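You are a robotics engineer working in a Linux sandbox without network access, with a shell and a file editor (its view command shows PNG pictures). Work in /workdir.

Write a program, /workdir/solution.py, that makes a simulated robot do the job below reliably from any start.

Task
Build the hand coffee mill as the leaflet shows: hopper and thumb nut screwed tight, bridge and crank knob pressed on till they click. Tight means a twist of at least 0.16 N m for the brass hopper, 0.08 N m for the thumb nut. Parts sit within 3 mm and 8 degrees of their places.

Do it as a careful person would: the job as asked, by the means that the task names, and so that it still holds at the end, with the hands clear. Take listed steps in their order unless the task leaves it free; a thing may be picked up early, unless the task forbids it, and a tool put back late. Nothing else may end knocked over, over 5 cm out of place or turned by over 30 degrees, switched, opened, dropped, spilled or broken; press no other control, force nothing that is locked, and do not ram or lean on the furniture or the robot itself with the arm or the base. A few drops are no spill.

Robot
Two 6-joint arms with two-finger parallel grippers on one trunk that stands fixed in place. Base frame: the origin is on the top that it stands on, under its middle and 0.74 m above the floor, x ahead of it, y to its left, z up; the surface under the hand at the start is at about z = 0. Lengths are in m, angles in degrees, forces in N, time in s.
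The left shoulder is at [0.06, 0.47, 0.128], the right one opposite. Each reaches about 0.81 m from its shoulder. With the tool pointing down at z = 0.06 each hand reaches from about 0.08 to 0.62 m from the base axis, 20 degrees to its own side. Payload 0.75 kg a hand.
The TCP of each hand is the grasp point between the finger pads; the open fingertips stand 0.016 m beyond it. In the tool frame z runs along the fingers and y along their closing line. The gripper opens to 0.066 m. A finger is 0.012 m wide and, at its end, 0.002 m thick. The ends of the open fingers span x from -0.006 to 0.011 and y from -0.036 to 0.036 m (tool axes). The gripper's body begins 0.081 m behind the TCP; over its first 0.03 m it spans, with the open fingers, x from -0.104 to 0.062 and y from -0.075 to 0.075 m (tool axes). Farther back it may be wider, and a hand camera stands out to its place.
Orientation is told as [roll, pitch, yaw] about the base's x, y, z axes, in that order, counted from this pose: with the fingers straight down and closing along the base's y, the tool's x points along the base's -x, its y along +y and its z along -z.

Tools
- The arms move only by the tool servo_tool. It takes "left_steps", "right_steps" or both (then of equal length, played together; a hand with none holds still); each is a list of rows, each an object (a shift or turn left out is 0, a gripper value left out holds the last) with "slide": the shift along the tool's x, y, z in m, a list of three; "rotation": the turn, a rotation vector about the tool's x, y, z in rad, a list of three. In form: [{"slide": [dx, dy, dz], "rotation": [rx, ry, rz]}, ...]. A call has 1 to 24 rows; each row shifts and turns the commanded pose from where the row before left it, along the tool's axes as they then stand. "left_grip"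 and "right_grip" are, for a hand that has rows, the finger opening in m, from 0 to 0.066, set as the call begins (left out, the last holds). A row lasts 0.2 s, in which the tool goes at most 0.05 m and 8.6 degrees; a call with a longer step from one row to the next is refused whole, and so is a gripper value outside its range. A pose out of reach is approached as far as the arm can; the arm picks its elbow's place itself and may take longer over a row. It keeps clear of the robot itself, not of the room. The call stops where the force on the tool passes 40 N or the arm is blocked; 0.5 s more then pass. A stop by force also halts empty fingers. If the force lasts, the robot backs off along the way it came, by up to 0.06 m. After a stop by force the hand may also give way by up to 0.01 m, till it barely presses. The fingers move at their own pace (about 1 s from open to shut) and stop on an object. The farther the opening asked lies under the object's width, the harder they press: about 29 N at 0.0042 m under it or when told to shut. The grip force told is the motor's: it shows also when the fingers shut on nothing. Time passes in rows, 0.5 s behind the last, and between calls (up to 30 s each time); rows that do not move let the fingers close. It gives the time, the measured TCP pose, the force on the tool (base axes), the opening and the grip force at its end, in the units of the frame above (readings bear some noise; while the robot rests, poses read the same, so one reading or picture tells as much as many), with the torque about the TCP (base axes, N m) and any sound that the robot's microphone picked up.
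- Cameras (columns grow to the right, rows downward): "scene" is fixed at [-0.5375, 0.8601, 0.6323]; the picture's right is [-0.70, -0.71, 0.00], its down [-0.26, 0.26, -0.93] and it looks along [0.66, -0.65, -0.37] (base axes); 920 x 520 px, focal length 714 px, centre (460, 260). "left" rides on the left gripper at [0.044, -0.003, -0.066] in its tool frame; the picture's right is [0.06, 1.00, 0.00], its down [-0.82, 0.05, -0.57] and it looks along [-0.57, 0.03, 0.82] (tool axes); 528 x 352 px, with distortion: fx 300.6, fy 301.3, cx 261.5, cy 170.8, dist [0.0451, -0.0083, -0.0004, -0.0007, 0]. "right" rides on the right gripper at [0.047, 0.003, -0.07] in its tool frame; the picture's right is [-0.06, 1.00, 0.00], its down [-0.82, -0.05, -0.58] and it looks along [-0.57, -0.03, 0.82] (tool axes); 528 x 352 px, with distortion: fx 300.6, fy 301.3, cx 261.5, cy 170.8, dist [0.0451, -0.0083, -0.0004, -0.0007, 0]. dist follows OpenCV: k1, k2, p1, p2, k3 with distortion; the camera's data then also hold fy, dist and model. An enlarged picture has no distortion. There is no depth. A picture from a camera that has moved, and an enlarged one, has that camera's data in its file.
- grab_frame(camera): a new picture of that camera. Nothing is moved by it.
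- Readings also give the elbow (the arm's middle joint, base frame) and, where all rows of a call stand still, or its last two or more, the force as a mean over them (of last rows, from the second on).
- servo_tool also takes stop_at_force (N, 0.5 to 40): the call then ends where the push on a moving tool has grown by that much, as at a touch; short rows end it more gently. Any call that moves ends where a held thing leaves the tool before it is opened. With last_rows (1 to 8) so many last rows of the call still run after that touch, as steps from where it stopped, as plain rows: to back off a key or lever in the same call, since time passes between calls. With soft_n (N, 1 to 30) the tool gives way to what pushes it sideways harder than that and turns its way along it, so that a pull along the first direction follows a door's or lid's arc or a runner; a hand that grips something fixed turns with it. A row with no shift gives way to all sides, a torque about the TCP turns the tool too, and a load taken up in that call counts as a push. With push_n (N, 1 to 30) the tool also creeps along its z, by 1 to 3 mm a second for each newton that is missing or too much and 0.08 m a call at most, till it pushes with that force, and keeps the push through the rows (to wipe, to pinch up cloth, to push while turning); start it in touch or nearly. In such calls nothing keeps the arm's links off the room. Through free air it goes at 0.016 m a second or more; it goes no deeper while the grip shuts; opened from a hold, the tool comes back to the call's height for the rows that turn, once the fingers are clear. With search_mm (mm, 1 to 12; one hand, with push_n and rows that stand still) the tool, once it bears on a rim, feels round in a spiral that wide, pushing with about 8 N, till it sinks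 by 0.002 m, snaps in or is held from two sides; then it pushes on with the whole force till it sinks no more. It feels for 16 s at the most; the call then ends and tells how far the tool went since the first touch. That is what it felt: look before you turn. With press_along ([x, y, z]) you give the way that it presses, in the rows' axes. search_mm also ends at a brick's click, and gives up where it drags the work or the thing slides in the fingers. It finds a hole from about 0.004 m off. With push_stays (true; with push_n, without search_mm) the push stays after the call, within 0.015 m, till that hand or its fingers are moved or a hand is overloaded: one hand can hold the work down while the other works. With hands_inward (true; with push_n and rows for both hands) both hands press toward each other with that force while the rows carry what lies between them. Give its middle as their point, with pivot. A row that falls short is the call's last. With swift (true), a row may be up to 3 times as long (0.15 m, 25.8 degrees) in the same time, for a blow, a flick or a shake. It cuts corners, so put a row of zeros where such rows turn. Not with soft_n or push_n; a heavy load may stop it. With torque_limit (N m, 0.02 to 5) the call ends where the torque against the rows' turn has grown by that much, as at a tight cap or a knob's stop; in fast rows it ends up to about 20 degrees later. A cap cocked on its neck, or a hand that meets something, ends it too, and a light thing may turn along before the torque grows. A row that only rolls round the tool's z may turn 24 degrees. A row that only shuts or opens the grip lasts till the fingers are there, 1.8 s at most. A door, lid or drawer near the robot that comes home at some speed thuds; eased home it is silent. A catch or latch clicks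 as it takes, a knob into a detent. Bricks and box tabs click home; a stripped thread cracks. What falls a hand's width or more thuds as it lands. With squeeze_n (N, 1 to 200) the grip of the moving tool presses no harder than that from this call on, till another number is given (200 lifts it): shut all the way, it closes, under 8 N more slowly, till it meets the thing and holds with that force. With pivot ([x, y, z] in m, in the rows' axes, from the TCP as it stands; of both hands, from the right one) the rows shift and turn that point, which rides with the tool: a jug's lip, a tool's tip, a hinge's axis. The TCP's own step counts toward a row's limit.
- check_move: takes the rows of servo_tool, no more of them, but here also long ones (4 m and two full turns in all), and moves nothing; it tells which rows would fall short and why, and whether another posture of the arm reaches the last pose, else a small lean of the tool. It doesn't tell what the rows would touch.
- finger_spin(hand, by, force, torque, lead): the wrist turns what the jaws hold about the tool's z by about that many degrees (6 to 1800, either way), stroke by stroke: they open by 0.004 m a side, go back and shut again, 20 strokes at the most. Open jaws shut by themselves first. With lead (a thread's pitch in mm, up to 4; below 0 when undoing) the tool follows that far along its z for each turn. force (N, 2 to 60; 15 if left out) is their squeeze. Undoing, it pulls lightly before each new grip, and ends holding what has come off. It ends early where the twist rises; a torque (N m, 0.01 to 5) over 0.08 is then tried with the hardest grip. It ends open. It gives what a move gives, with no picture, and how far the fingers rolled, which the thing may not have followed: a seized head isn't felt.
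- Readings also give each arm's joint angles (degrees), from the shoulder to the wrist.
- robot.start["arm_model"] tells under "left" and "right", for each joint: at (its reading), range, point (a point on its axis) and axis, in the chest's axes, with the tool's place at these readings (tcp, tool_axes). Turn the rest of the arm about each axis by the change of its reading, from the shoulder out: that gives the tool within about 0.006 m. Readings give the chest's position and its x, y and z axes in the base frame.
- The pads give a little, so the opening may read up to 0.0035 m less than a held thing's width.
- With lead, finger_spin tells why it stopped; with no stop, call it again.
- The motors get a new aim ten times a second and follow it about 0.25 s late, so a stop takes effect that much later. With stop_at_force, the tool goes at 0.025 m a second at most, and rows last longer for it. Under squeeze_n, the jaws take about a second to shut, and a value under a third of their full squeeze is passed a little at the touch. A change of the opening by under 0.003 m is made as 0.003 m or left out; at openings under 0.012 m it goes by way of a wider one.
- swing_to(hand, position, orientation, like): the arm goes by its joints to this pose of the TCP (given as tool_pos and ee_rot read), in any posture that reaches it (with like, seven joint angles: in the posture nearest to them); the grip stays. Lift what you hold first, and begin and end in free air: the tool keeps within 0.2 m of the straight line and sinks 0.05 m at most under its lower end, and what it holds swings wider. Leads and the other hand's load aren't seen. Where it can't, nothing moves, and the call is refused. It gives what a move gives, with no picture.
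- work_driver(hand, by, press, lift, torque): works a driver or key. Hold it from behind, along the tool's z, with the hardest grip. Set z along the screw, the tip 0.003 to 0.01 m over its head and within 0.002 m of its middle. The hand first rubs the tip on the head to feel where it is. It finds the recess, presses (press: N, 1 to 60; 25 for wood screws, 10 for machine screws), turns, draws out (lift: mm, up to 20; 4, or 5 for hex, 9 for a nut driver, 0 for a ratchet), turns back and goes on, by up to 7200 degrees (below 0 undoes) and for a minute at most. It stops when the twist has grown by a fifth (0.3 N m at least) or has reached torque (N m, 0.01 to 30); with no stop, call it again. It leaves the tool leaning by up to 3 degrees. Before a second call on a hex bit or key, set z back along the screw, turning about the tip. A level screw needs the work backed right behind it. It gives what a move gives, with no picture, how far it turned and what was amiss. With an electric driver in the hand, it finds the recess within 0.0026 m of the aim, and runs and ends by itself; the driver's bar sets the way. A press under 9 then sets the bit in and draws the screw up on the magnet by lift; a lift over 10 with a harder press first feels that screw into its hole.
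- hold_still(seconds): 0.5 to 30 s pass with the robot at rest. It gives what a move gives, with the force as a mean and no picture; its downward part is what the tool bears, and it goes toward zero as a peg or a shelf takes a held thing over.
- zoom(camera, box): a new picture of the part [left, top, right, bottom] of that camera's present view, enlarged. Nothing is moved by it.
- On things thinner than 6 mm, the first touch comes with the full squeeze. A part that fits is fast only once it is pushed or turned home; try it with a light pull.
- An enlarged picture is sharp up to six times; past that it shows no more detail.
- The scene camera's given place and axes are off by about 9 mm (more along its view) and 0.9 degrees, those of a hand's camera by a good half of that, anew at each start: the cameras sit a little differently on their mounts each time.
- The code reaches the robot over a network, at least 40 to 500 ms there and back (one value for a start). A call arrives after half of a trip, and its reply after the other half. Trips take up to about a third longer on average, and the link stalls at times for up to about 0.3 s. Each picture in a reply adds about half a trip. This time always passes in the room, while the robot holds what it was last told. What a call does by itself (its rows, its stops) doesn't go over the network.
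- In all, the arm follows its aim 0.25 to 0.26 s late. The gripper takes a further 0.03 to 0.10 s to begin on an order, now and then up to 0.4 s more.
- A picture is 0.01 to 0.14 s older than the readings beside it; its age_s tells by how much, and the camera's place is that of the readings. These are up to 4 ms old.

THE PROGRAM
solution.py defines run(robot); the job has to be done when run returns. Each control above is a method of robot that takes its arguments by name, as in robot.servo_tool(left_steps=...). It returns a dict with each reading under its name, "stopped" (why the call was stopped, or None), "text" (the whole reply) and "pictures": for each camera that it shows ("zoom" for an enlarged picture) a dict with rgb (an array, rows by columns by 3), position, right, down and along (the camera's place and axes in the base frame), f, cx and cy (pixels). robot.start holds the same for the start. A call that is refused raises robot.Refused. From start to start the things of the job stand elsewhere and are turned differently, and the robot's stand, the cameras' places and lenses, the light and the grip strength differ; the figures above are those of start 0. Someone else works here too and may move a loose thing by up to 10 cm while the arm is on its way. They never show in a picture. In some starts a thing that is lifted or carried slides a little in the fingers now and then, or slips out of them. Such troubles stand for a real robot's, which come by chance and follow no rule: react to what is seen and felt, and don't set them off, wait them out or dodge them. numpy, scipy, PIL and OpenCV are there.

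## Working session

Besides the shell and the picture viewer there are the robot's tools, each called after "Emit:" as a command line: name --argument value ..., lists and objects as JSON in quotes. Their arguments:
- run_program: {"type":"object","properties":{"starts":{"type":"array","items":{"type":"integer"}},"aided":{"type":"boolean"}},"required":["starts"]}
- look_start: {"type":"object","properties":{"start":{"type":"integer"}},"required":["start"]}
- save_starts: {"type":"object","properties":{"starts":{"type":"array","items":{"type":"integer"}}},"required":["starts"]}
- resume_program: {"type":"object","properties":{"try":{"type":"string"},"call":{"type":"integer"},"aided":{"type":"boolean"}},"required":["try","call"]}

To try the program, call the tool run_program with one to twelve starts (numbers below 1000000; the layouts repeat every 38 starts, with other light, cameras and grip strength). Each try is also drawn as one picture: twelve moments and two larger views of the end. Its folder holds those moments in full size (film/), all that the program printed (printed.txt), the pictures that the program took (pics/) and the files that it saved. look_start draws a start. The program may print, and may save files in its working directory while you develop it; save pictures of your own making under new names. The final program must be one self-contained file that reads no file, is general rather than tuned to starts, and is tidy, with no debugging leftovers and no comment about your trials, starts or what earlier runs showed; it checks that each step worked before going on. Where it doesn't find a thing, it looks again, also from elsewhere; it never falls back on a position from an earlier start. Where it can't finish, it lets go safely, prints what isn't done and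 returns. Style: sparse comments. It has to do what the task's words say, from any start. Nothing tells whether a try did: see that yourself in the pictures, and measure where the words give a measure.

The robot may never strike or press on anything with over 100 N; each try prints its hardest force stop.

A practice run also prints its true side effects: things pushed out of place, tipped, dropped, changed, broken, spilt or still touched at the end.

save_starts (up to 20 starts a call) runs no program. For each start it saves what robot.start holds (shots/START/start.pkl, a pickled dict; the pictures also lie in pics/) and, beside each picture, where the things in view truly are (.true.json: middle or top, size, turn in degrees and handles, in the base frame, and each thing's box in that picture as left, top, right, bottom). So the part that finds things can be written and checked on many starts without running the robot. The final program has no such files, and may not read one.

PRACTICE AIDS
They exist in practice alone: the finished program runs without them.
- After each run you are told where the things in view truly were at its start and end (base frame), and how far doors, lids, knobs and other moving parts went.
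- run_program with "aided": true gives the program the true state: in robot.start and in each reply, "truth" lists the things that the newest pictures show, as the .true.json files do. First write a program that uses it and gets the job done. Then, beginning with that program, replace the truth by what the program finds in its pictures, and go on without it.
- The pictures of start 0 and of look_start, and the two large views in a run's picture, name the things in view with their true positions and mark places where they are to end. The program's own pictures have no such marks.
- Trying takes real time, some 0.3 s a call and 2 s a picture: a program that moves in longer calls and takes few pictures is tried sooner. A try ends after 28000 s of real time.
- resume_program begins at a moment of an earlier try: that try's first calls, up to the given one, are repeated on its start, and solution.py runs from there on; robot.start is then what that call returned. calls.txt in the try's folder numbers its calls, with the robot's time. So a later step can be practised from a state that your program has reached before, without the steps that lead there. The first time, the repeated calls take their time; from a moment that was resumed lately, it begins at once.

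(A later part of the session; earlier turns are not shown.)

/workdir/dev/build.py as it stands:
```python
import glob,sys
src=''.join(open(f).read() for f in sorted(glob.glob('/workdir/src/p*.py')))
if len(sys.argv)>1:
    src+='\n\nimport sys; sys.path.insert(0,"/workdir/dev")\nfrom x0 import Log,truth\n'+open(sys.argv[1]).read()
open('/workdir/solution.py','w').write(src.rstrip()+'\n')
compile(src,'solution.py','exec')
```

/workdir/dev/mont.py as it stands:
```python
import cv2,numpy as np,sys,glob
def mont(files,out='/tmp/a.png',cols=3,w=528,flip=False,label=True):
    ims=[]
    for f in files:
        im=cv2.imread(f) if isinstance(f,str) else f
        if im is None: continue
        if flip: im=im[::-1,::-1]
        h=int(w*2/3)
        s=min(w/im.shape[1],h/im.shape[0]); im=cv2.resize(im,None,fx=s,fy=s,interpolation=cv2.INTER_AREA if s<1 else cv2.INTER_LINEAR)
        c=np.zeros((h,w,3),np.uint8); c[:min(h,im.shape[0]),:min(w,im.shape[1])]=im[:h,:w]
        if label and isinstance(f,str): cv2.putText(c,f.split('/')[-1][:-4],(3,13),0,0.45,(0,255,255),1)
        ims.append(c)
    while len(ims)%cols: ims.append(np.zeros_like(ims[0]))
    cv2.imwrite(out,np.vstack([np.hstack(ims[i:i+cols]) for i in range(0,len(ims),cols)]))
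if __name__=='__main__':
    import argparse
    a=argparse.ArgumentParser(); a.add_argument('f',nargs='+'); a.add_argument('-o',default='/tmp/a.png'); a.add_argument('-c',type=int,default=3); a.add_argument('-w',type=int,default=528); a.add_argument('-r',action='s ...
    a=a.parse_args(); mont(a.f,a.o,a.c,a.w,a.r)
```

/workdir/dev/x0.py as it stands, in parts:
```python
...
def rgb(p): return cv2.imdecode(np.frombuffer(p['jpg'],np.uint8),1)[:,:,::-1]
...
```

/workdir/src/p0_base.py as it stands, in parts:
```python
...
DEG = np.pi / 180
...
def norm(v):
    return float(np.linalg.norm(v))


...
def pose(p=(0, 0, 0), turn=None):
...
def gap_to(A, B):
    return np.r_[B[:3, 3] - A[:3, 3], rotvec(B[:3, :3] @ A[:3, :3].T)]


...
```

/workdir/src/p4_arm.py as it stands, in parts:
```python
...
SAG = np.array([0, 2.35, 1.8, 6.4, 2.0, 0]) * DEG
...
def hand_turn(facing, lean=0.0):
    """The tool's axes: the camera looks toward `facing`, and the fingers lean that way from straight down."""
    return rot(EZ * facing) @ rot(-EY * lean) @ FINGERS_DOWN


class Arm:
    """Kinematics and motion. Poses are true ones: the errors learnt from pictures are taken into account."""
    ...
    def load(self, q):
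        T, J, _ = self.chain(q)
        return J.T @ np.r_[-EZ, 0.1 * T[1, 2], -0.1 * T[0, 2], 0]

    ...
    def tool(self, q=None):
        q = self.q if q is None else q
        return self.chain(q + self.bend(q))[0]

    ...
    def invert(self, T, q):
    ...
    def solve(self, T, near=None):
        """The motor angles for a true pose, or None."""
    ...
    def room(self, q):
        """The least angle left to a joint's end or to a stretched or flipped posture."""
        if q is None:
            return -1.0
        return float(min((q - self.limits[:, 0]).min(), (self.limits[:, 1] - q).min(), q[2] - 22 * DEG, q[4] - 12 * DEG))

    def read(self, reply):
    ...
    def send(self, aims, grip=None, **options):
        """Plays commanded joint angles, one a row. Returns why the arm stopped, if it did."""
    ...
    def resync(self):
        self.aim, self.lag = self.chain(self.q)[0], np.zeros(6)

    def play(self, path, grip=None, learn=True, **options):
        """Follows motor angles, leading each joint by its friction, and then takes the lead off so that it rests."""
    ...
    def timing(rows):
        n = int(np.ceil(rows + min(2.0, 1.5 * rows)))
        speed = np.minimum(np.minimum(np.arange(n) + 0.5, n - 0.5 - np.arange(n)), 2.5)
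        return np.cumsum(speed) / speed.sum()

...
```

```bash
cd /workdir/dev; cat > a11.py <<'EOF'
from vz import *
L=load(9)
class R: pass
r=R(); st=dict(L[0][3]); st['pictures']={k:{**p,'rgb':rgb(p)} for k,p in st['pictures'].items()}; r.start=st
arms={s:Arm(r,s) for s in('left','right')}
qa={s:arms[s].q.copy() for s in arms}
for n,name,kw,d in L[1:]:
    if name!='servo_tool': continue
    s='left' if 'left_steps' in kw else 'right'; a=arms[s]; q0=a.q.copy(); seq=[]
    for row in kw[s+'_steps']:
        a.aim=a.aim@pose(row['slide'],row.get('rotation',[0,0,0])); qa[s]=a.invert(a.aim,qa[s]); seq.append(qa[s].copy())
    a.read(d)
    if d['stopped']: a.resync()
    if 14<n<50:
        print(n,len(seq),'t',d['time'])
        print('   lead-q0',(seq[-2]-q0+SAG*a.load(q0))/DEG if len(seq)>1 else '', ' relax-q0',(seq[-1]-q0+SAG*a.load(q0))/DEG,' moved',(a.q-q0)/DEG,'   q-cmd',(a.q-seq[-1]-SAG*a.load(a.q))/DEG)
EOF
python3 a11.py
```

```text
15 4 t 32.9
   lead-q0 [ 0.7   0.6  -0.72  0.11  0.14  0.91]  relax-q0 [ 0.44  0.03 -0.39 -0.03  0.11  0.65]  moved [ 0.48  0.2  -0.74 -0.01  0.54  0.46]    q-cmd [ 0.04  0.17 -0.35  0.02  0.43 -0.19]
16 4 t 34.3
   lead-q0 [-0.46 -0.04  0.97  0.21 -0.48 -0.1 ]  relax-q0 [-0.21 -0.17  0.67  0.03 -0.43  0.12]  moved [-0.35 -0.01  0.77  0.23 -0.39 -0.03]    q-cmd [-0.14  0.15  0.1   0.2   0.04 -0.15]
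17 4 t 35.7
   lead-q0 [ 0.41  0.25 -0.43 -0.41 -0.19 -0.13]  relax-q0 [ 0.17 -0.15 -0.18 -0.25 -0.11  0.11]  moved [ 0.16  0.02 -0.21 -0.21 -0.26  0.05]    q-cmd [-0.01  0.17 -0.03  0.04 -0.15 -0.06]
18 4 t 37.1
   lead-q0 [-0.24 -0.05  0.28  0.14  0.27 -0.26]  relax-q0 [-0.03 -0.17  0.04  0.    0.21 -0.  ]  moved [-0.07  0.02  0.04  0.25  0.2  -0.16]    q-cmd [-0.04  0.18  0.    0.26 -0.01 -0.16]
19 4 t 38.6
   lead-q0 [-0.2  -0.39 -0.07 -0.43 -0.07  0.25]  relax-q0 [ 0.02 -0.18 -0.01 -0.32 -0.02  0.16]  moved [-0.02 -0.02  0.03 -0.25 -0.26  0.07]    q-cmd [-0.04  0.16  0.03  0.07 -0.24 -0.09]
20 9 t 41.0
   lead-q0 [-0.12 -0.91  4.33  0.06 -3.64 -0.17]  relax-q0 [ 0.03 -0.34  4.09 -0.03 -3.63  0.09]  moved [ 0.01 -0.28  4.44  0.11 -3.72  0.08]    q-cmd [-0.02  0.06  0.35  0.14 -0.09 -0.  ]
21 9 t 43.5
   lead-q0 [-1.87 -5.6  -0.65 -0.15  5.06 23.01]  relax-q0 [-1.65 -5.04 -0.44 -0.14  5.04 22.75]  moved [-1.73 -5.11 -0.07 -0.06  4.99 22.78]    q-cmd [-0.09 -0.02  0.37  0.08 -0.05  0.03]
22 4 t 44.9
   lead-q0 [ 0.34  0.69 -0.72  0.02 -0.01 -0.37]  relax-q0 [ 0.12  0.13 -0.5  -0.08  0.   -0.1 ]  moved [ 0.02  0.04 -0.06  0.    0.02 -0.08]    q-cmd [-0.1  -0.09  0.45  0.08  0.02  0.02]
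23 4 t 46.3
   lead-q0 [ 0.22  0.71 -0.71  0.05 -0.09 -0.  ]  relax-q0 [ 0.11  0.14 -0.49 -0.05 -0.05 -0.02]  moved [-0.01  0.02  0.04  0.   -0.06 -0.01]    q-cmd [-0.11 -0.12  0.53  0.05 -0.01  0.01]
24 4 t 47.8
   lead-q0 [ 0.29  0.73 -0.82  0.07 -0.    0.06]  relax-q0 [ 0.11  0.14 -0.59 -0.02  0.01 -0.01]  moved [-0.03  0.08 -0.37  0.06  0.08 -0.03]    q-cmd [-0.14 -0.07  0.22  0.09  0.07 -0.01]
25 4 t 49.2
   lead-q0 [ 0.37 -0.25  0.1  -0.11 -0.1   0.27]  relax-q0 [ 0.14  0.06 -0.11 -0.09 -0.07  0.01]  moved [ 0.    0.03 -0.06 -0.    0.03  0.  ]    q-cmd [-0.14 -0.04  0.05  0.09  0.11 -0.01]
26 4 t 50.7
   lead-q0 [ 0.39 -0.54  0.38 -0.11 -0.2   0.29]  relax-q0 [ 0.16  0.04  0.09 -0.09 -0.16  0.02]  moved [-0.    0.05 -0.05 -0.04 -0.19 -0.  ]    q-cmd [-0.16  0.01 -0.14  0.05 -0.03 -0.02]
27 9 t 53.1
   lead-q0 [ 0.42 -0.9   4.85  0.04 -3.94  0.31]  relax-q0 [ 0.18 -0.3   4.52 -0.05 -3.91  0.04]  moved [-0.   -0.14  4.5   0.03 -3.65  0.06]    q-cmd [-0.19  0.16 -0.02  0.08  0.26  0.03]
28 9 t 55.8
   lead-q0 [  1.69  -1.42  -4.87  -0.16   4.73 -24.08]  relax-q0 [  1.45  -0.81  -4.53  -0.1    4.69 -23.81]  moved [  1.27  -0.61  -4.35  -0.02   4.53 -23.91]    q-cmd [-0.17  0.21  0.18  0.09 -0.17 -0.1 ]
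29 4 t 57.2
   lead-q0 [ 0.18 -0.92 -0.69 -0.1   0.54  0.47]  relax-q0 [ 0.17 -0.31 -0.35 -0.09  0.49  0.2 ]  moved [ 0.   -0.15 -0.07 -0.07  0.52  0.09]    q-cmd [-0.17  0.17  0.28  0.01  0.03 -0.11]
30 4 t 58.6
   lead-q0 [ 0.14  0.47 -0.68  0.08 -0.17  0.37]  relax-q0 [ 0.17 -0.14 -0.33 -0.01 -0.12  0.13]  moved [ 0.02  0.06 -0.12  0.14 -0.11  0.04]    q-cmd [-0.15  0.21  0.21  0.16  0.   -0.09]
31 4 t 60.1
   lead-q0 [-0.03 -0.68 -0.01 -0.29 -0.09  0.  ]  relax-q0 [ 0.15 -0.22 -0.21 -0.2  -0.03  0.09]  moved [-0.02  0.06 -0.02 -0.15 -0.29 -0.03]    q-cmd [-0.17  0.28  0.19  0.05 -0.26 -0.12]
32 4 t 61.6
   lead-q0 [ 0.18 -0.88  0.16  0.06  0.38  0.32]  relax-q0 [ 0.17 -0.28 -0.19 -0.01  0.35  0.12]  moved [-0.02 -0.14  0.16  0.05  0.2  -0.02]    q-cmd [-0.19  0.14  0.35  0.07 -0.16 -0.14]
33 4 t 63.0
   lead-q0 [ 0.35  0.48 -0.72  0.    0.21  0.41]  relax-q0 [ 0.19 -0.12 -0.4  -0.06  0.17  0.14]  moved [ 0.03  0.08 -0.56 -0.02  0.57  0.01]    q-cmd [-0.17  0.2  -0.15  0.03  0.4  -0.13]
34 9 t 65.4
   lead-q0 [ 0.11 -1.16  4.96  0.05 -4.63  0.39]  relax-q0 [ 0.17 -0.57  4.7  -0.03 -4.64  0.14]  moved [-0.01 -0.31  4.91  0.17 -4.87 -0.01]    q-cmd [-0.17  0.25  0.2   0.21 -0.23 -0.16]
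35 8 t 67.7
   lead-q0 [ -0.29  11.21 -21.9   -0.37  10.8    6.15]  relax-q0 [ -0.05  10.61 -21.65  -0.29  10.85   5.88]  moved [ -0.12  10.34 -20.91  -0.21  10.56   5.88]    q-cmd [-0.07 -0.35  0.76  0.08 -0.29  0.  ]
36 4 t 69.1
   lead-q0 [-0.27  1.52 -1.56  0.07  0.39 -0.38]  relax-q0 [-0.03  0.91 -1.3  -0.    0.44 -0.11]  moved [ 0.02  1.09 -1.42 -0.07  0.83 -0.01]    q-cmd [ 0.05  0.17 -0.12 -0.07  0.4   0.1 ]
37 4 t 70.6
   lead-q0 [-0.37 -1.06  0.71  0.25 -0.69 -0.45]  relax-q0 [-0.12 -0.46  0.47  0.15 -0.74 -0.16]  moved [-0.36 -0.11  0.69  0.28 -1.06 -0.28]    q-cmd [-0.23  0.35  0.23  0.13 -0.32 -0.12]
38 4 t 72.0
   lead-q0 [ 0.59 -1.22  0.13 -0.28  0.39  0.48]  relax-q0 [ 0.35 -0.55 -0.15 -0.19  0.52  0.2 ]  moved [ 0.15 -0.09 -0.02 -0.25  0.38  0.19]    q-cmd [-0.2   0.46  0.13 -0.06 -0.13 -0.01]
39 4 t 73.7
   lead-q0 [ 0.5  -1.3   0.24  0.19  0.12 -0.2 ]  relax-q0 [ 0.24 -0.6  -0.05  0.12  0.14 -0.  ]  moved [ 0.02 -0.42  0.16  0.22  0.19 -0.04]    q-cmd [-0.23  0.18  0.21  0.1   0.05 -0.04]
40 4 t 75.1
   lead-q0 [ 0.52  0.56 -0.11 -0.19  0.08  0.24]  relax-q0 [ 0.25 -0.13 -0.21 -0.14 -0.05  0.04]  moved [ 0.16  0.11 -0.43 -0.02  0.42  0.15]    q-cmd [-0.09  0.24 -0.22  0.12  0.47  0.11]
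41 9 t 77.6
   lead-q0 [-0.21 -2.08  6.37 -0.22 -5.41 -0.38]  relax-q0 [ 0.05 -1.39  6.08 -0.15 -5.45 -0.11]  moved [-0.02 -1.14  5.84 -0.12 -5.22 -0.05]    q-cmd [-0.07  0.25 -0.25  0.03  0.22  0.06]
42 7 t 79.6
   lead-q0 [-0.95 -6.19  9.23  0.07 -3.3   7.95]  relax-q0 [-0.68 -5.5   8.93  0.   -3.33  7.68]  moved [-0.73 -5.12  8.77  0.16 -3.3   7.64]    q-cmd [-0.05  0.42 -0.16  0.15  0.03 -0.04]
43 4 t 81.0
   lead-q0 [-0.25 -1.26  0.28 -0.3   0.07  0.38]  relax-q0 [ 0.01 -0.56  0.17 -0.24  0.11  0.1 ]  moved [-0.12 -0.04  0.04 -0.2   0.01 -0.03]    q-cmd [-0.13  0.52 -0.13  0.04 -0.1  -0.14]
44 4 t 82.5
   lead-q0 [ 0.44 -1.28 -0.14  0.05  0.18  0.48]  relax-q0 [ 0.17 -0.58  0.13  0.01  0.19  0.19]  moved [ 0.09 -0.17 -0.11  0.1   0.38  0.09]    q-cmd [-0.09  0.42 -0.24  0.09  0.19 -0.11]
45 4 t 84.0
   lead-q0 [-0.02  0.3   0.54 -0.11 -0.26  0.33]  relax-q0 [ 0.08 -0.4   0.24 -0.1  -0.29  0.12]  moved [-0.   -0.02  0.46 -0.1  -0.23  0.19]    q-cmd [-0.09  0.38  0.22 -0.01  0.06  0.08]
46 4 t 85.4
   lead-q0 [ 0.03  0.37 -0.72  0.05 -0.07 -0.36]  relax-q0 [ 0.09 -0.34 -0.42  0.01 -0.05 -0.08]  moved [-0.02 -0.04 -0.25  0.11 -0.01 -0.41]    q-cmd [-0.1   0.3   0.17  0.1   0.04 -0.33]
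47 4 t 86.9
   lead-q0 [ 0.18  0.47 -0.55 -0.12 -0.07  0.68]  relax-q0 [ 0.1  -0.25 -0.23 -0.1  -0.04  0.44]  moved [-0.01  0.07 -0.52 -0.21  0.25  0.27]    q-cmd [-0.11  0.32 -0.29 -0.1   0.29 -0.18]
48 9 t 89.3
   lead-q0 [ 0.28 -1.28  4.95  0.15 -4.24 -0.07]  relax-q0 [ 0.11 -0.55  4.68  0.1  -4.27  0.16]  moved [ 0.04 -0.38  4.68  0.1  -4.1   0.03]    q-cmd [-0.07  0.17 -0.    0.    0.18 -0.13]
49 8 t 91.5
   lead-q0 [  4.57   3.42 -11.59   0.12   8.23  12.29]  relax-q0 [  4.31   2.72 -11.33   0.07   8.26  12.05]  moved [  4.29   2.54 -11.01   0.09   8.46  11.74]    q-cmd [-0.02 -0.19  0.32  0.02  0.2  -0.31]
```

```bash
cd /workdir; cat > dev/t2.py <<'EOF'

import pickle
np.set_printoptions(precision=2,suppress=True,linewidth=200)
def swing(arm,T):
    q1=arm.solve(T)
    if arm.room(q1)<0: print('no',T[:3,3]); return False
    q0=arm.q; a=arm.tool(); path=[]
    n=max(norm(T[:3,3]-a[:3,3])/0.04,abs(q1-q0).max()/(7*DEG),norm(gap_to(a,T)[3:])/(7*DEG))
    for s in arm.timing(n):
        q=q0+s*(q1-q0); X=arm.tool(q); X[2,3]=max(X[2,3],a[2,3]+s*(T[2,3]-a[2,3])); qq=arm.solve(X,q); path.append(q if qq is None else qq)
    st=arm.play(path)
    if st: print('STOP',st)
    return True
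def run(robot):
    robot=Log(robot)
    arms=[Arm(robot,'left'),Arm(robot,'right')]
    swing(arms[1],pose((0.3,-0.3,0.25),hand_turn(0.5)))
    a=arms[0]
    swing(a,pose((0.2,0,0.2),hand_turn(-70*DEG)))
    c=a.invert(a.aim,a.q); c0=c.copy(); q0=a.q.copy(); print(q0/DEG,(q0-c0)/DEG)
    def show(tag): print(tag,'cmd',(c-c0)/DEG,'q',(a.q-q0)/DEG,a.force,a.reply['time'])
    for j in (1,2,4,0,3,5):
        for d,n in ((0.2,8),(-0.2,12),(0.2,4)):
            for k in range(n):
                c[j]+=d*DEG; a.send([c]); show('ramp')
            a.read(robot.hold_still(seconds=2)); show('hold')
        for d in (1.5,-1.5):
            c[j]+=d*DEG; a.send([c]); show('step')
            for s in (0.5,2,8):
                a.read(robot.hold_still(seconds=s)); show('hold')
EOF
python3 dev/build.py dev/t2.py
```

```text
(no output)
```

Emit:
run_program --starts '[14]'

```text
start 14: the program ran to its end; ended at 333 s after 212 calls; force stops 0; side effects: none; picture: runs/010_start14/film.png
truly, at the start (base frame, m): mill case middle [0.332, -0.009, 0.045], turned 43.0 degrees; grounds drawer middle [0.245, 0.271, 0.029], turned -90.0 degrees; ball bearing middle [0.173, 0.213, 0.004], turned 102.0 degrees; ball bearing middle [0.225, 0.183, 0.013], turned -171.0 degrees; spindle middle [0.445, 0.348, 0.074], turned -90.0 degrees; cone burr middle [0.479, 0.391, 0.019], turned 158.0 degrees; ring burr middle [0.496, 0.234, 0.022], turned 116.0 degrees; hopper lid middle [0.27, -0.262, 0.015], turned 105.0 degrees; spacer middle [0.081, -0.3, 0.004], turned -41.0 degrees; crank middle [0.336, -0.197, 0.022], turned 2.0 degrees; brass hopper middle [0.403, 0.252, 0.04], turned -73.0 degrees; bearing bridge middle [0.159, -0.158, 0.007], turned 100.0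 degrees; thumb nut middle [0.363, -0.305, 0.017], turned 18.0 degrees; crank knob middle [0.42, -0.382, 0.025], turned 144.0 degrees; crank board middle [0.371, -0.256, 0.008], turned -87.0 degrees; burr board middle [0.359, 0.263, 0.017], turned -90.0 degrees
truly, at the end (base frame, m): mill case middle [0.332, -0.009, 0.045], turned 43.0 degrees; grounds drawer middle [0.245, 0.271, 0.029], turned -90.0 degrees; ball bearing middle [0.173, 0.213, 0.004], turned 102.0 degrees; ball bearing middle [0.225, 0.183, 0.013], turned -171.0 degrees; spindle middle [0.445, 0.348, 0.074], turned -90.0 degrees; cone burr middle [0.479, 0.391, 0.019], turned 158.0 degrees; ring burr middle [0.496, 0.234, 0.022], turned 116.0 degrees; hopper lid middle [0.27, -0.262, 0.015], turned 105.0 degrees; spacer middle [0.081, -0.3, 0.004], turned -41.0 degrees; crank middle [0.336, -0.197, 0.022], turned 2.0 degrees; brass hopper middle [0.403, 0.252, 0.04], turned -73.0 degrees; bearing bridge middle [0.159, -0.158, 0.007], turned 100.0 degrees; thumb nut middle [0.363, -0.305, 0.017], turned 18.0 degrees; crank knob middle [0.42, -0.382, 0.025], turned 144.0 degrees; crank board middle [0.371, -0.256, 0.008], turned -87.0 degrees; burr board middle [0.359, 0.263, 0.017], turned -90.0 degrees
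  -0.28 -0.33  0.1   1.45] [-2.7  7.7 -2.9] 288.8
ramp cmd [0.  0.  0.  0.  0.  1.2] q [ 0.09 -0.3  -0.28 -0.33  0.1   1.45] [ 0.1  0.7 -0.7] 289.7
ramp cmd [0. 0. 0. 0. 0. 1.] q [ 0.09 -0.27 -0.33 -0.33  0.12  1.45] [ 0.8 -0.6  0.3] 290.5
ramp cmd [0.  0.  0.  0.  0.  0.8] q [ 0.06 -0.29 -0.3  -0.23  0.1   1.14] [-0.5  0.1  0.5] 291.3
ramp cmd [0.  0.  0.  0.  0.  0.6] q [ 0.06 -0.28 -0.32 -0.23  0.12  1.14] [ 0.1 -0.2 -0.7] 292.2
ramp cmd [0.  0.  0.  0.  0.  0.4] q [ 0.07 -0.29 -0.31 -0.23  0.11  0.95] [ 0.1 -0.1  0.1] 293.0
ramp cmd [0.  0.  0.  0.  0.  0.2] q [ 0.09 -0.27 -0.34 -0.23  0.13  0.76] [ 0.   0.2 -0.3] 293.8
ramp cmd [0. 0. 0. 0. 0. 0.] q [ 0.09 -0.27 -0.34 -0.23  0.13  0.46] [-0.3 -0.1  1. ] 294.6
ramp cmd [ 0.   0.   0.   0.   0.  -0.2] q [ 0.06 -0.29 -0.32 -0.13  0.11  0.24] [-0.7  0.4 -0.4] 295.5
ramp cmd [ 0.   0.   0.   0.   0.  -0.4] q [ 0.06 -0.29 -0.32 -0.13  0.11  0.24] [-0.5  0.6  0. ] 296.4
ramp cmd [ 0.   0.   0.   0.   0.  -0.6] q [ 0.07 -0.2  -0.52 -0.13  0.23 -0.15] [-1.7  3.9 -1.5] 297.2
ramp cmd [ 0.   0.   0.   0.   0.  -0.8] q [ 0.07 -0.2  -0.52 -0.13  0.23 -0.44] [-0.6  3.1 -1.5] 298.0
hold cmd [ 0.   0.   0.   0.   0.  -0.8] q [ 0.07 -0.17 -0.59 -0.13  0.26 -0.44] [-1.3  3.4 -0.9] 300.6
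ramp cmd [ 0.   0.   0.   0.   0.  -0.6] q [ 0.06 -0.16 -0.6  -0.13  0.27 -0.45] [-1.6  3.2 -1. ] 301.4
ramp cmd [ 0.   0.   0.   0.   0.  -0.4] q [ 0.08 -0.14 -0.65 -0.13  0.3  -0.44] [-1.5  3.5 -1.8] 302.3
ramp cmd [ 0.   0.   0.   0.   0.  -0.2] q [ 0.04 -0.15 -0.65 -0.03  0.29 -0.37] [-0.9  3.9 -1.2] 303.1
ramp cmd [0. 0. 0. 0. 0. 0.] q [ 0.02 -0.14 -0.66 -0.03  0.3  -0.38] [-1.9  4.5 -1.8] 303.9
hold cmd [0. 0. 0. 0. 0. 0.] q [ 0.03 -0.2  -0.57 -0.03  0.18 -0.27] [ 0.   2.8 -1. ] 306.6
step cmd [0.  0.  0.  0.  0.  1.5] q [ 0.04 -0.16 -0.5  -0.04 -0.04  1.44] [ 1.3 -8.3  3.3] 307.4
hold cmd [0.  0.  0.  0.  0.  1.5] q [ 0.03 -0.16 -0.47 -0.04 -0.08  1.43] [ 3.3 -7.7  4.3] 308.5
hold cmd [0.  0.  0.  0.  0.  1.5] q [ 0.02 -0.22 -0.33 -0.04 -0.15  1.52] [ 2.7 -6.4  3.2] 311.2
hold cmd [0.  0.  0.  0.  0.  1.5] q [-0.   -0.24 -0.21 -0.03 -0.16  1.49] [ 1.7 -3.8  2. ] 319.8
step cmd [0. 0. 0. 0. 0. 0.] q [ 0.02 -0.28 -0.14 -0.04 -0.28  0.11] [ 1.  -5.5  2.2] 320.6
hold cmd [0. 0. 0. 0. 0. 0.] q [ 0.   -0.28 -0.13 -0.04 -0.3   0.1 ] [ 1.1 -4.7  3.2] 321.7
hold cmd [0. 0. 0. 0. 0. 0.] q [ 0.   -0.3  -0.06 -0.04 -0.34  0.1 ] [ 0.5 -4.2  1.5] 324.4
hold cmd [0. 0. 0. 0. 0. 0.] q [-0.07 -0.26 -0.1   0.07 -0.25  0.04] [ 0.1 -1.9  1.1] 333.0
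```

```bash
cd /workdir; head -110 runs/010_start14/printed.txt
```

```text
[73.36 28.08 55.92  0.23 96.62  3.24] [-0.05  1.45  0.76  0.24  0.07 -0.13]
ramp cmd [0.  0.2 0.  0.  0.  0. ] q [ 0.   -0.01 -0.01 -0.01 -0.08  0.  ] [ 1.2 -4.6 -0.3] 7.6
ramp cmd [0.  0.4 0.  0.  0.  0. ] q [ 0.01 -0.04  0.03 -0.01 -0.19  0.01] [-0.1 -3.5  2.7] 8.4
ramp cmd [0.  0.6 0.  0.  0.  0. ] q [ 0.   -0.09  0.1  -0.01 -0.12  0.  ] [-1.9  5.1 -2.1] 9.2
ramp cmd [0.  0.8 0.  0.  0.  0. ] q [-0.   -0.04  0.02 -0.01 -0.18 -0.  ] [-0.3 -1.6  1.5] 10.1
ramp cmd [0. 1. 0. 0. 0. 0.] q [ 0.02  0.03  0.07 -0.02 -0.4   0.02] [ 0.7 -3.5  3.4] 10.9
ramp cmd [0.  1.2 0.  0.  0.  0. ] q [ 0.   -0.01  0.2  -0.21 -0.38 -0.02] [-2.3  5.5  0. ] 11.7
ramp cmd [0.  1.4 0.  0.  0.  0. ] q [ 0.02  0.39  0.2  -0.17  0.02  0.  ] [-4.7 12.5 -3.2] 12.6
ramp cmd [0.  1.6 0.  0.  0.  0. ] q [ 0.01  0.62 -0.   -0.17 -0.11 -0.01] [-0.6  2.4  1.2] 13.4
hold cmd [0.  1.6 0.  0.  0.  0. ] q [ 0.01  0.61  0.07 -0.17 -0.17 -0.01] [-0.3  3.   1.5] 16.0
ramp cmd [0.  1.4 0.  0.  0.  0. ] q [ 0.01  0.59  0.12 -0.17 -0.1  -0.01] [-1.7  7.3 -2.7] 16.8
ramp cmd [0.  1.2 0.  0.  0.  0. ] q [ 0.01  0.6   0.15 -0.15  0.06 -0.  ] [-2.4  6.1 -2.4] 17.7
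ramp cmd [0. 1. 0. 0. 0. 0.] q [-0.01  0.66 -0.12 -0.05  0.27 -0.01] [-3.5 10.2 -4. ] 18.5
ramp cmd [0.  0.8 0.  0.  0.  0. ] q [ 0.02  0.68 -0.38 -0.19 -0.09 -0.  ] [ 1.5 -6.6  2.2] 19.3
ramp cmd [0.  0.6 0.  0.  0.  0. ] q [ 0.02  0.67 -0.35 -0.18 -0.01 -0.01] [ 0.3 -1.8 -1.4] 20.1
ramp cmd [0.  0.4 0.  0.  0.  0. ] q [ 0.01  0.64 -0.33 -0.17  0.29 -0.01] [ 0.2  1.  -2.5] 20.9
ramp cmd [0.  0.2 0.  0.  0.  0. ] q [ 0.    0.61 -0.27 -0.2  -0.22 -0.02] [  5.  -15.3   3.7] 21.8
ramp cmd [0. 0. 0. 0. 0. 0.] q [ 0.    0.56 -0.21 -0.19 -0.13 -0.02] [ 2.3 -8.5 -0.4] 22.6
ramp cmd [ 0.  -0.2  0.   0.   0.   0. ] q [ 0.    0.59 -0.3  -0.17  0.22 -0.02] [ 0.7 -2.5 -3. ] 23.6
ramp cmd [ 0.  -0.4  0.   0.   0.   0. ] q [ 0.05  0.21 -0.22 -0.11 -0.19  0.04] [  3.6 -11.5   1.3] 24.4
ramp cmd [ 0.  -0.6  0.   0.   0.   0. ] q [ 0.05  0.18 -0.31 -0.11 -0.06  0.04] [ 2.6 -9.5 -0.2] 25.2
ramp cmd [ 0.  -0.8  0.   0.   0.   0. ] q [ 0.04 -0.07 -0.37 -0.12  0.05  0.03] [ 2.9 -9.1  0. ] 26.1
hold cmd [ 0.  -0.8  0.   0.   0.   0. ] q [ 0.05 -0.09 -0.45 -0.13  0.05  0.04] [ 2.1 -6.6  0. ] 28.7
ramp cmd [ 0.  -0.6  0.   0.   0.   0. ] q [-0.   -0.15 -0.39 -0.04 -0.16 -0.01] [  4.  -11.7   3.5] 29.5
ramp cmd [ 0.  -0.4  0.   0.   0.   0. ] q [ 0.03 -0.15 -0.12 -0.12 -0.03  0.02] [-1.3  2.4 -3.6] 30.4
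ramp cmd [ 0.  -0.2  0.   0.   0.   0. ] q [-0.01 -0.16 -0.14 -0.02 -0.1  -0.01] [ 0.8 -4.3  1.2] 31.2
ramp cmd [0. 0. 0. 0. 0. 0.] q [ 0.01 -0.19 -0.07 -0.04 -0.44  0.  ] [ 1.4 -8.6  3. ] 32.1
hold cmd [0. 0. 0. 0. 0. 0.] q [ 0.01 -0.2   0.01 -0.04 -0.5   0.  ] [ 2.7 -6.5  2.3] 34.7
step cmd [0.  1.5 0.  0.  0.  0. ] q [ 0.02  0.59 -0.03 -0.08 -0.16  0.01] [-3.   9.1 -2.3] 35.5
hold cmd [0.  1.5 0.  0.  0.  0. ] q [ 0.03  0.67  0.03 -0.07 -0.19  0.02] [-3.1  9.9 -2.9] 36.6
hold cmd [0.  1.5 0.  0.  0.  0. ] q [ 0.02  0.7  -0.03 -0.07 -0.17  0.01] [-3.6 10.3 -3.1] 39.2
hold cmd [0.  1.5 0.  0.  0.  0. ] q [ 0.02  0.81 -0.14 -0.07 -0.16  0.01] [-2.6  6.3 -2. ] 47.9
step cmd [0. 0. 0. 0. 0. 0.] q [ 0.04  0.49 -0.23 -0.19 -0.15  0.02] [  4.2 -14.8   4.2] 48.7
hold cmd [0. 0. 0. 0. 0. 0.] q [ 0.02  0.39 -0.15 -0.1  -0.24  0.  ] [  5.1 -15.1   4.3] 49.8
hold cmd [0. 0. 0. 0. 0. 0.] q [ 0.03  0.32 -0.12 -0.1  -0.19  0.02] [  3.8 -13.2   3.1] 52.4
hold cmd [0. 0. 0. 0. 0. 0.] q [ 0.02  0.11  0.07 -0.11 -0.27  0.01] [ 3.5 -9.6  2. ] 61.0
ramp cmd [0.  0.  0.2 0.  0.  0. ] q [ 0.03  0.11  0.06 -0.11 -0.35  0.01] [  2.8 -10.8   2.3] 61.9
ramp cmd [0.  0.  0.4 0.  0.  0. ] q [ 0.01  0.04  0.24 -0.1  -0.17 -0.1 ] [ 1.7 -5.1 -0.9] 62.8
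ramp cmd [0.  0.  0.6 0.  0.  0. ] q [ 0.02  0.01  0.39 -0.09 -0.19 -0.09] [ 1.4 -4.5 -0.5] 63.6
ramp cmd [0.  0.  0.8 0.  0.  0. ] q [ 0.04  0.05  0.49 -0.09 -0.34 -0.07] [  2.9 -12.3   3.8] 64.4
ramp cmd [0. 0. 1. 0. 0. 0.] q [ 0.05  0.02  0.57 -0.09 -0.38 -0.06] [ 2.2 -9.5  2.6] 65.3
ramp cmd [0.  0.  1.2 0.  0.  0. ] q [ 0.04  0.05  0.47 -0.07  0.08 -0.06] [ 0.9 -5.5  1.5] 66.1
ramp cmd [0.  0.  1.4 0.  0.  0. ] q [ 0.01 -0.01  0.87 -0.06 -0.15  0.01] [  2.6 -10.9   4.5] 66.9
ramp cmd [0.  0.  1.6 0.  0.  0. ] q [ 0.04  0.    0.91 -0.13  0.29  0.03] [-0.9  1.8 -2.2] 67.8
hold cmd [0.  0.  1.6 0.  0.  0. ] q [ 0.04  0.02  0.85 -0.13  0.34 -0.08] [-0.2  2.9 -1.4] 70.4
ramp cmd [0.  0.  1.4 0.  0.  0. ] q [ 0.05  0.09  0.62 -0.12  0.7  -0.06] [-2.9  9.  -4.6] 71.2
ramp cmd [0.  0.  1.2 0.  0.  0. ] q [ 0.02  0.04  0.73 -0.15  0.14  0.  ] [-0.9  0.4 -2.4] 72.0
ramp cmd [0. 0. 1. 0. 0. 0.] q [ 0.03  0.01  0.74 -0.15  0.16  0.01] [-1.1  2.3 -2.1] 73.1
ramp cmd [0.  0.  0.8 0.  0.  0. ] q [ 0.02  0.02  0.55  0.04  0.23 -0.07] [-0.1  1.  -1.3] 73.9
ramp cmd [0.  0.  0.6 0.  0.  0. ] q [ 0.03  0.04  0.49 -0.06  0.17 -0.08] [-1.6  5.6 -3.5] 74.8
ramp cmd [0.  0.  0.4 0.  0.  0. ] q [ 0.03 -0.03  0.21 -0.08  0.23 -0.08] [-3.4  8.1 -4.7] 75.6
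ramp cmd [0.  0.  0.2 0.  0.  0. ] q [ 0.04 -0.03  0.03 -0.2   0.11 -0.09] [-0.1  1.8 -1.8] 76.4
ramp cmd [0. 0. 0. 0. 0. 0.] q [ 0.07  0.04 -0.34 -0.2   0.41 -0.06] [-2.3  7.4 -4.9] 77.2
ramp cmd [ 0.   0.  -0.2  0.   0.   0. ] q [ 0.08  0.01 -0.32 -0.3   0.33  0.04] [-2.1  6.  -5. ] 78.1
ramp cmd [ 0.   0.  -0.4  0.   0.   0. ] q [ 0.04  0.01 -0.33 -0.24 -0.27  0.01] [ 1.  -1.6 -0.7] 78.9
ramp cmd [ 0.   0.  -0.6  0.   0.   0. ] q [ 0.03 -0.04 -0.27 -0.24 -0.28  0.01] [-2.   4.9 -4.6] 79.7
ramp cmd [ 0.   0.  -0.8  0.   0.   0. ] q [ 0.05 -0.05 -0.84 -0.25  0.1  -0.08] [-2.   7.2 -4.2] 80.6
hold cmd [ 0.   0.  -0.8  0.   0.   0. ] q [ 0.05  0.02 -1.05 -0.25  0.25 -0.07] [-0.7  7.1 -4.3] 83.2
ramp cmd [ 0.   0.  -0.6  0.   0.   0. ] q [ 0.07 -0.08 -0.91 -0.25  0.1  -0.06] [ 0.  -0.9  0.8] 84.0
ramp cmd [ 0.   0.  -0.4  0.   0.   0. ] q [ 0.07 -0.03 -0.92 -0.26 -0.14 -0.06] [  3.2 -10.    4.4] 84.8
ramp cmd [ 0.   0.  -0.2  0.   0.   0. ] q [ 0.04  0.02 -0.65 -0.22  0.24 -0.08] [-0.5  3.6 -3. ] 85.7
ramp cmd [0. 0. 0. 0. 0. 0.] q [ 0.04 -0.04 -0.55 -0.23  0.1  -0.09] [ 1.7 -2.6  1.3] 86.5
hold cmd [0. 0. 0. 0. 0. 0.] q [ 0.09 -0.02 -0.61 -0.33  0.14 -0.05] [ 0.4 -3.5  0.1] 89.1
step cmd [0.  0.  1.5 0.  0.  0. ] q [ 0.05 -0.1   1.31 -0.15 -0.3  -0.06] [ 1.4 -4.7  0.8] 90.0
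hold cmd [0.  0.  1.5 0.  0.  0. ] q [ 0.1  -0.02  1.1  -0.23  0.13 -0.03] [-0.8  1.4 -1.5] 91.2
hold cmd [0.  0.  1.5 0.  0.  0. ] q [ 0.11  0.01  1.   -0.23  0.21 -0.02] [-0.1  0.7 -1.4] 93.8
hold cmd [0.  0.  1.5 0.  0.  0. ] q [ 0.14 -0.17  1.17 -0.24  0.11  0.01] [ 0.8  0.7 -1.2] 102.4
step cmd [0. 0. 0. 0. 0. 0.] q [ 0.09 -0.11  0.01 -0.09  0.21 -0.02] [-1.8  6.  -4. ] 103.2
hold cmd [0. 0. 0. 0. 0. 0.] q [ 0.11 -0.14 -0.09 -0.11  0.14  0.  ] [-2.   7.  -3.6] 104.3
hold cmd [0. 0. 0. 0. 0. 0.] q [ 0.11 -0.07 -0.31 -0.11  0.28 -0.  ] [-1.9  4.9 -3.9] 106.9
hold cmd [0. 0. 0. 0. 0. 0.] q [ 0.1  -0.15 -0.38 -0.12  0.24 -0.01] [-1.2  1.8 -1.2] 115.5
ramp cmd [0.  0.  0.  0.  0.2 0. ] q [ 0.1  -0.11 -0.39 -0.12  0.11 -0.02] [  2.7 -10.5   4. ] 116.4
ramp cmd [0.  0.  0.  0.  0.4 0. ] q [ 0.1  -0.2  -0.19 -0.09  0.5  -0.01] [ 0.8 -0.7 -0.7] 117.3
ramp cmd [0.  0.  0.  0.  0.6 0. ] q [ 0.1  -0.19 -0.22 -0.09  0.52 -0.01] [ 0.9 -1.4 -1.2] 118.1
ramp cmd [0.  0.  0.  0.  0.8 0. ] q [ 0.09 -0.18 -0.25 -0.09  0.54 -0.02] [-0.1 -1.1 -1.2] 118.9
ramp cmd [0. 0. 0. 0. 1. 0.] q [ 0.07 -0.22 -0.19 -0.07  1.01 -0.03] [-1.6  5.  -2.4] 119.8
ramp cmd [0.  0.  0.  0.  1.2 0. ] q [ 0.07 -0.22 -0.17 -0.07  0.99 -0.03] [ 2.4 -8.9  3.8] 120.7
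ramp cmd [0.  0.  0.  0.  1.4 0. ] q [ 0.06 -0.21  0.03 -0.06  0.89 -0.04] [  3.6 -11.3   2.7] 121.5
ramp cmd [0.  0.  0.  0.  1.6 0. ] q [ 0.1  -0.24  0.07 -0.13  1.48 -0.01] [-1.   5.6 -4.1] 122.4
hold cmd [0.  0.  0.  0.  1.6 0. ] q [ 0.09 -0.19 -0.08 -0.13  1.59 -0.02] [-1.7  3.8 -3.1] 125.0
ramp cmd [0.  0.  0.  0.  1.4 0. ] q [ 0.09 -0.21 -0.08 -0.12  1.69 -0.03] [-2.1  7.8 -4.4] 125.8
ramp cmd [0.  0.  0.  0.  1.2 0. ] q [ 0.09 -0.18 -0.22 -0.25  1.31 -0.04] [-0.4  1.  -0.1] 126.6
ramp cmd [0. 0. 0. 0. 1. 0.] q [ 0.09 -0.21 -0.37 -0.26  1.3  -0.04] [-2.9 10.5 -4.7] 127.5
ramp cmd [0.  0.  0.  0.  0.8 0. ] q [ 0.07 -0.25 -0.34  0.01  0.79 -0.03] [ 1.2 -4.   2.8] 128.3
ramp cmd [0.  0.  0.  0.  0.6 0. ] q [ 0.07 -0.22 -0.4   0.01  0.82 -0.02] [-2.7  5.4 -2.2] 129.2
ramp cmd [0.  0.  0.  0.  0.4 0. ] q [ 0.05 -0.16 -0.64 -0.01  0.6  -0.05] [ 0.4 -4.7  2.1] 130.1
ramp cmd [0.  0.  0.  0.  0.2 0. ] q [ 0.06 -0.13 -0.69 -0.13  0.33 -0.05] [ 2.9 -8.6  3.7] 130.9
ramp cmd [0. 0. 0. 0. 0. 0.] q [ 0.06 -0.1  -0.75 -0.13  0.35 -0.06] [-0.7  4.5 -1.4] 131.7
ramp cmd [ 0.   0.   0.   0.  -0.2  0. ] q [ 0.06 -0.16 -0.63 -0.13  0.21 -0.05] [-1.6  4.3 -2. ] 132.6
ramp cmd [ 0.   0.   0.   0.  -0.4  0. ] q [ 0.07 -0.14 -0.7  -0.13  0.24 -0.05] [-5.  11.  -4.2] 133.4
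ramp cmd [ 0.   0.   0.   0.  -0.6  0. ] q [ 0.05 -0.22 -0.34 -0.18 -0.83 -0.07] [ 2.3 -9.5  3.8] 134.3
ramp cmd [ 0.   0.   0.   0.  -0.8  0. ] q [ 0.05 -0.15 -0.47 -0.17 -0.58 -0.07] [-0.5  4.3 -1.8] 135.1
hold cmd [ 0.   0.   0.   0.  -0.8  0. ] q [ 0.04 -0.2  -0.39 -0.17 -0.69 -0.08] [-1.   3.  -1.3] 137.7
ramp cmd [ 0.   0.   0.   0.  -0.6  0. ] q [ 0.03 -0.17 -0.45 -0.17 -0.67 -0.09] [ 0.9 -4.1  2.1] 138.5
ramp cmd [ 0.   0.   0.   0.  -0.4  0. ] q [ 0.09 -0.14 -0.29 -0.24 -0.26 -0.04] [-1.5  4.4 -2.8] 139.3
ramp cmd [ 0.   0.   0.   0.  -0.2  0. ] q [ 0.08 -0.22 -0.18 -0.25 -0.39 -0.05] [-1.2  2.  -1.7] 140.2
ramp cmd [0. 0. 0. 0. 0. 0.] q [ 0.08 -0.22 -0.2  -0.25 -0.37 -0.05] [ 2.7 -5.   1.1] 141.0
hold cmd [0. 0. 0. 0. 0. 0.] q [ 0.09 -0.22 -0.19 -0.25 -0.37 -0.03] [ 1.2 -4.2  1.3] 143.6
step cmd [0.  0.  0.  0.  1.5 0. ] q [ 0.07 -0.24 -0.13 -0.14  1.38 -0.05] [-1.5  5.2 -3.9] 144.4
hold cmd [0.  0.  0.  0.  1.5 0. ] q [ 0.07 -0.23 -0.16 -0.14  1.4  -0.05] [-1.7  4.7 -2.8] 145.5
hold cmd [0.  0.  0.  0.  1.5 0. ] q [ 0.07 -0.2  -0.27 -0.14  1.48 -0.05] [-0.7  4.1 -2.6] 148.2
hold cmd [0.  0.  0.  0.  1.5 0. ] q [ 0.06 -0.2  -0.43 -0.15  1.54 -0.06] [-0.8  2.3 -1.6] 156.8
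step cmd [0. 0. 0. 0. 0. 0.] q [ 0.09 -0.29 -0.35 -0.21  0.55 -0.03] [-2.8 12.1 -4.9] 157.6
hold cmd [0. 0. 0. 0. 0. 0.] q [ 0.09 -0.29 -0.43 -0.21  0.53 -0.03] [-3.8 10.9 -4.3] 158.7
hold cmd [0. 0. 0. 0. 0. 0.] q [ 0.08 -0.14 -0.72 -0.21  0.67 -0.04] [-2.3  9.7 -3.1] 161.3
hold cmd [0. 0. 0. 0. 0. 0.] q [ 0.1  -0.15 -0.78 -0.22  0.54 -0.03] [-2.7  6.3 -1.7] 170.0
ramp cmd [0.2 0.  0.  0.  0.  0. ] q [ 0.1  -0.12 -0.82 -0.22  0.55 -0.02] [-2.6  9.6 -3.1] 170.8
ramp cmd [0.4 0.  0.  0.  0.  0. ] q [ 0.12 -0.1  -0.87 -0.22  0.59 -0.01] [-0.3  2.1 -0.8] 171.6
ramp cmd [0.6 0.  0.  0.  0.  0. ] q [ 0.22 -0.15 -0.75 -0.12  0.51  0.  ] [-0.5  2.8 -1. ] 172.5
ramp cmd [0.8 0.  0.  0.  0.  0. ] q [ 0.44 -0.14 -0.8  -0.13  0.35  0.02] [ 2.2 -7.2  4.2] 173.3
```

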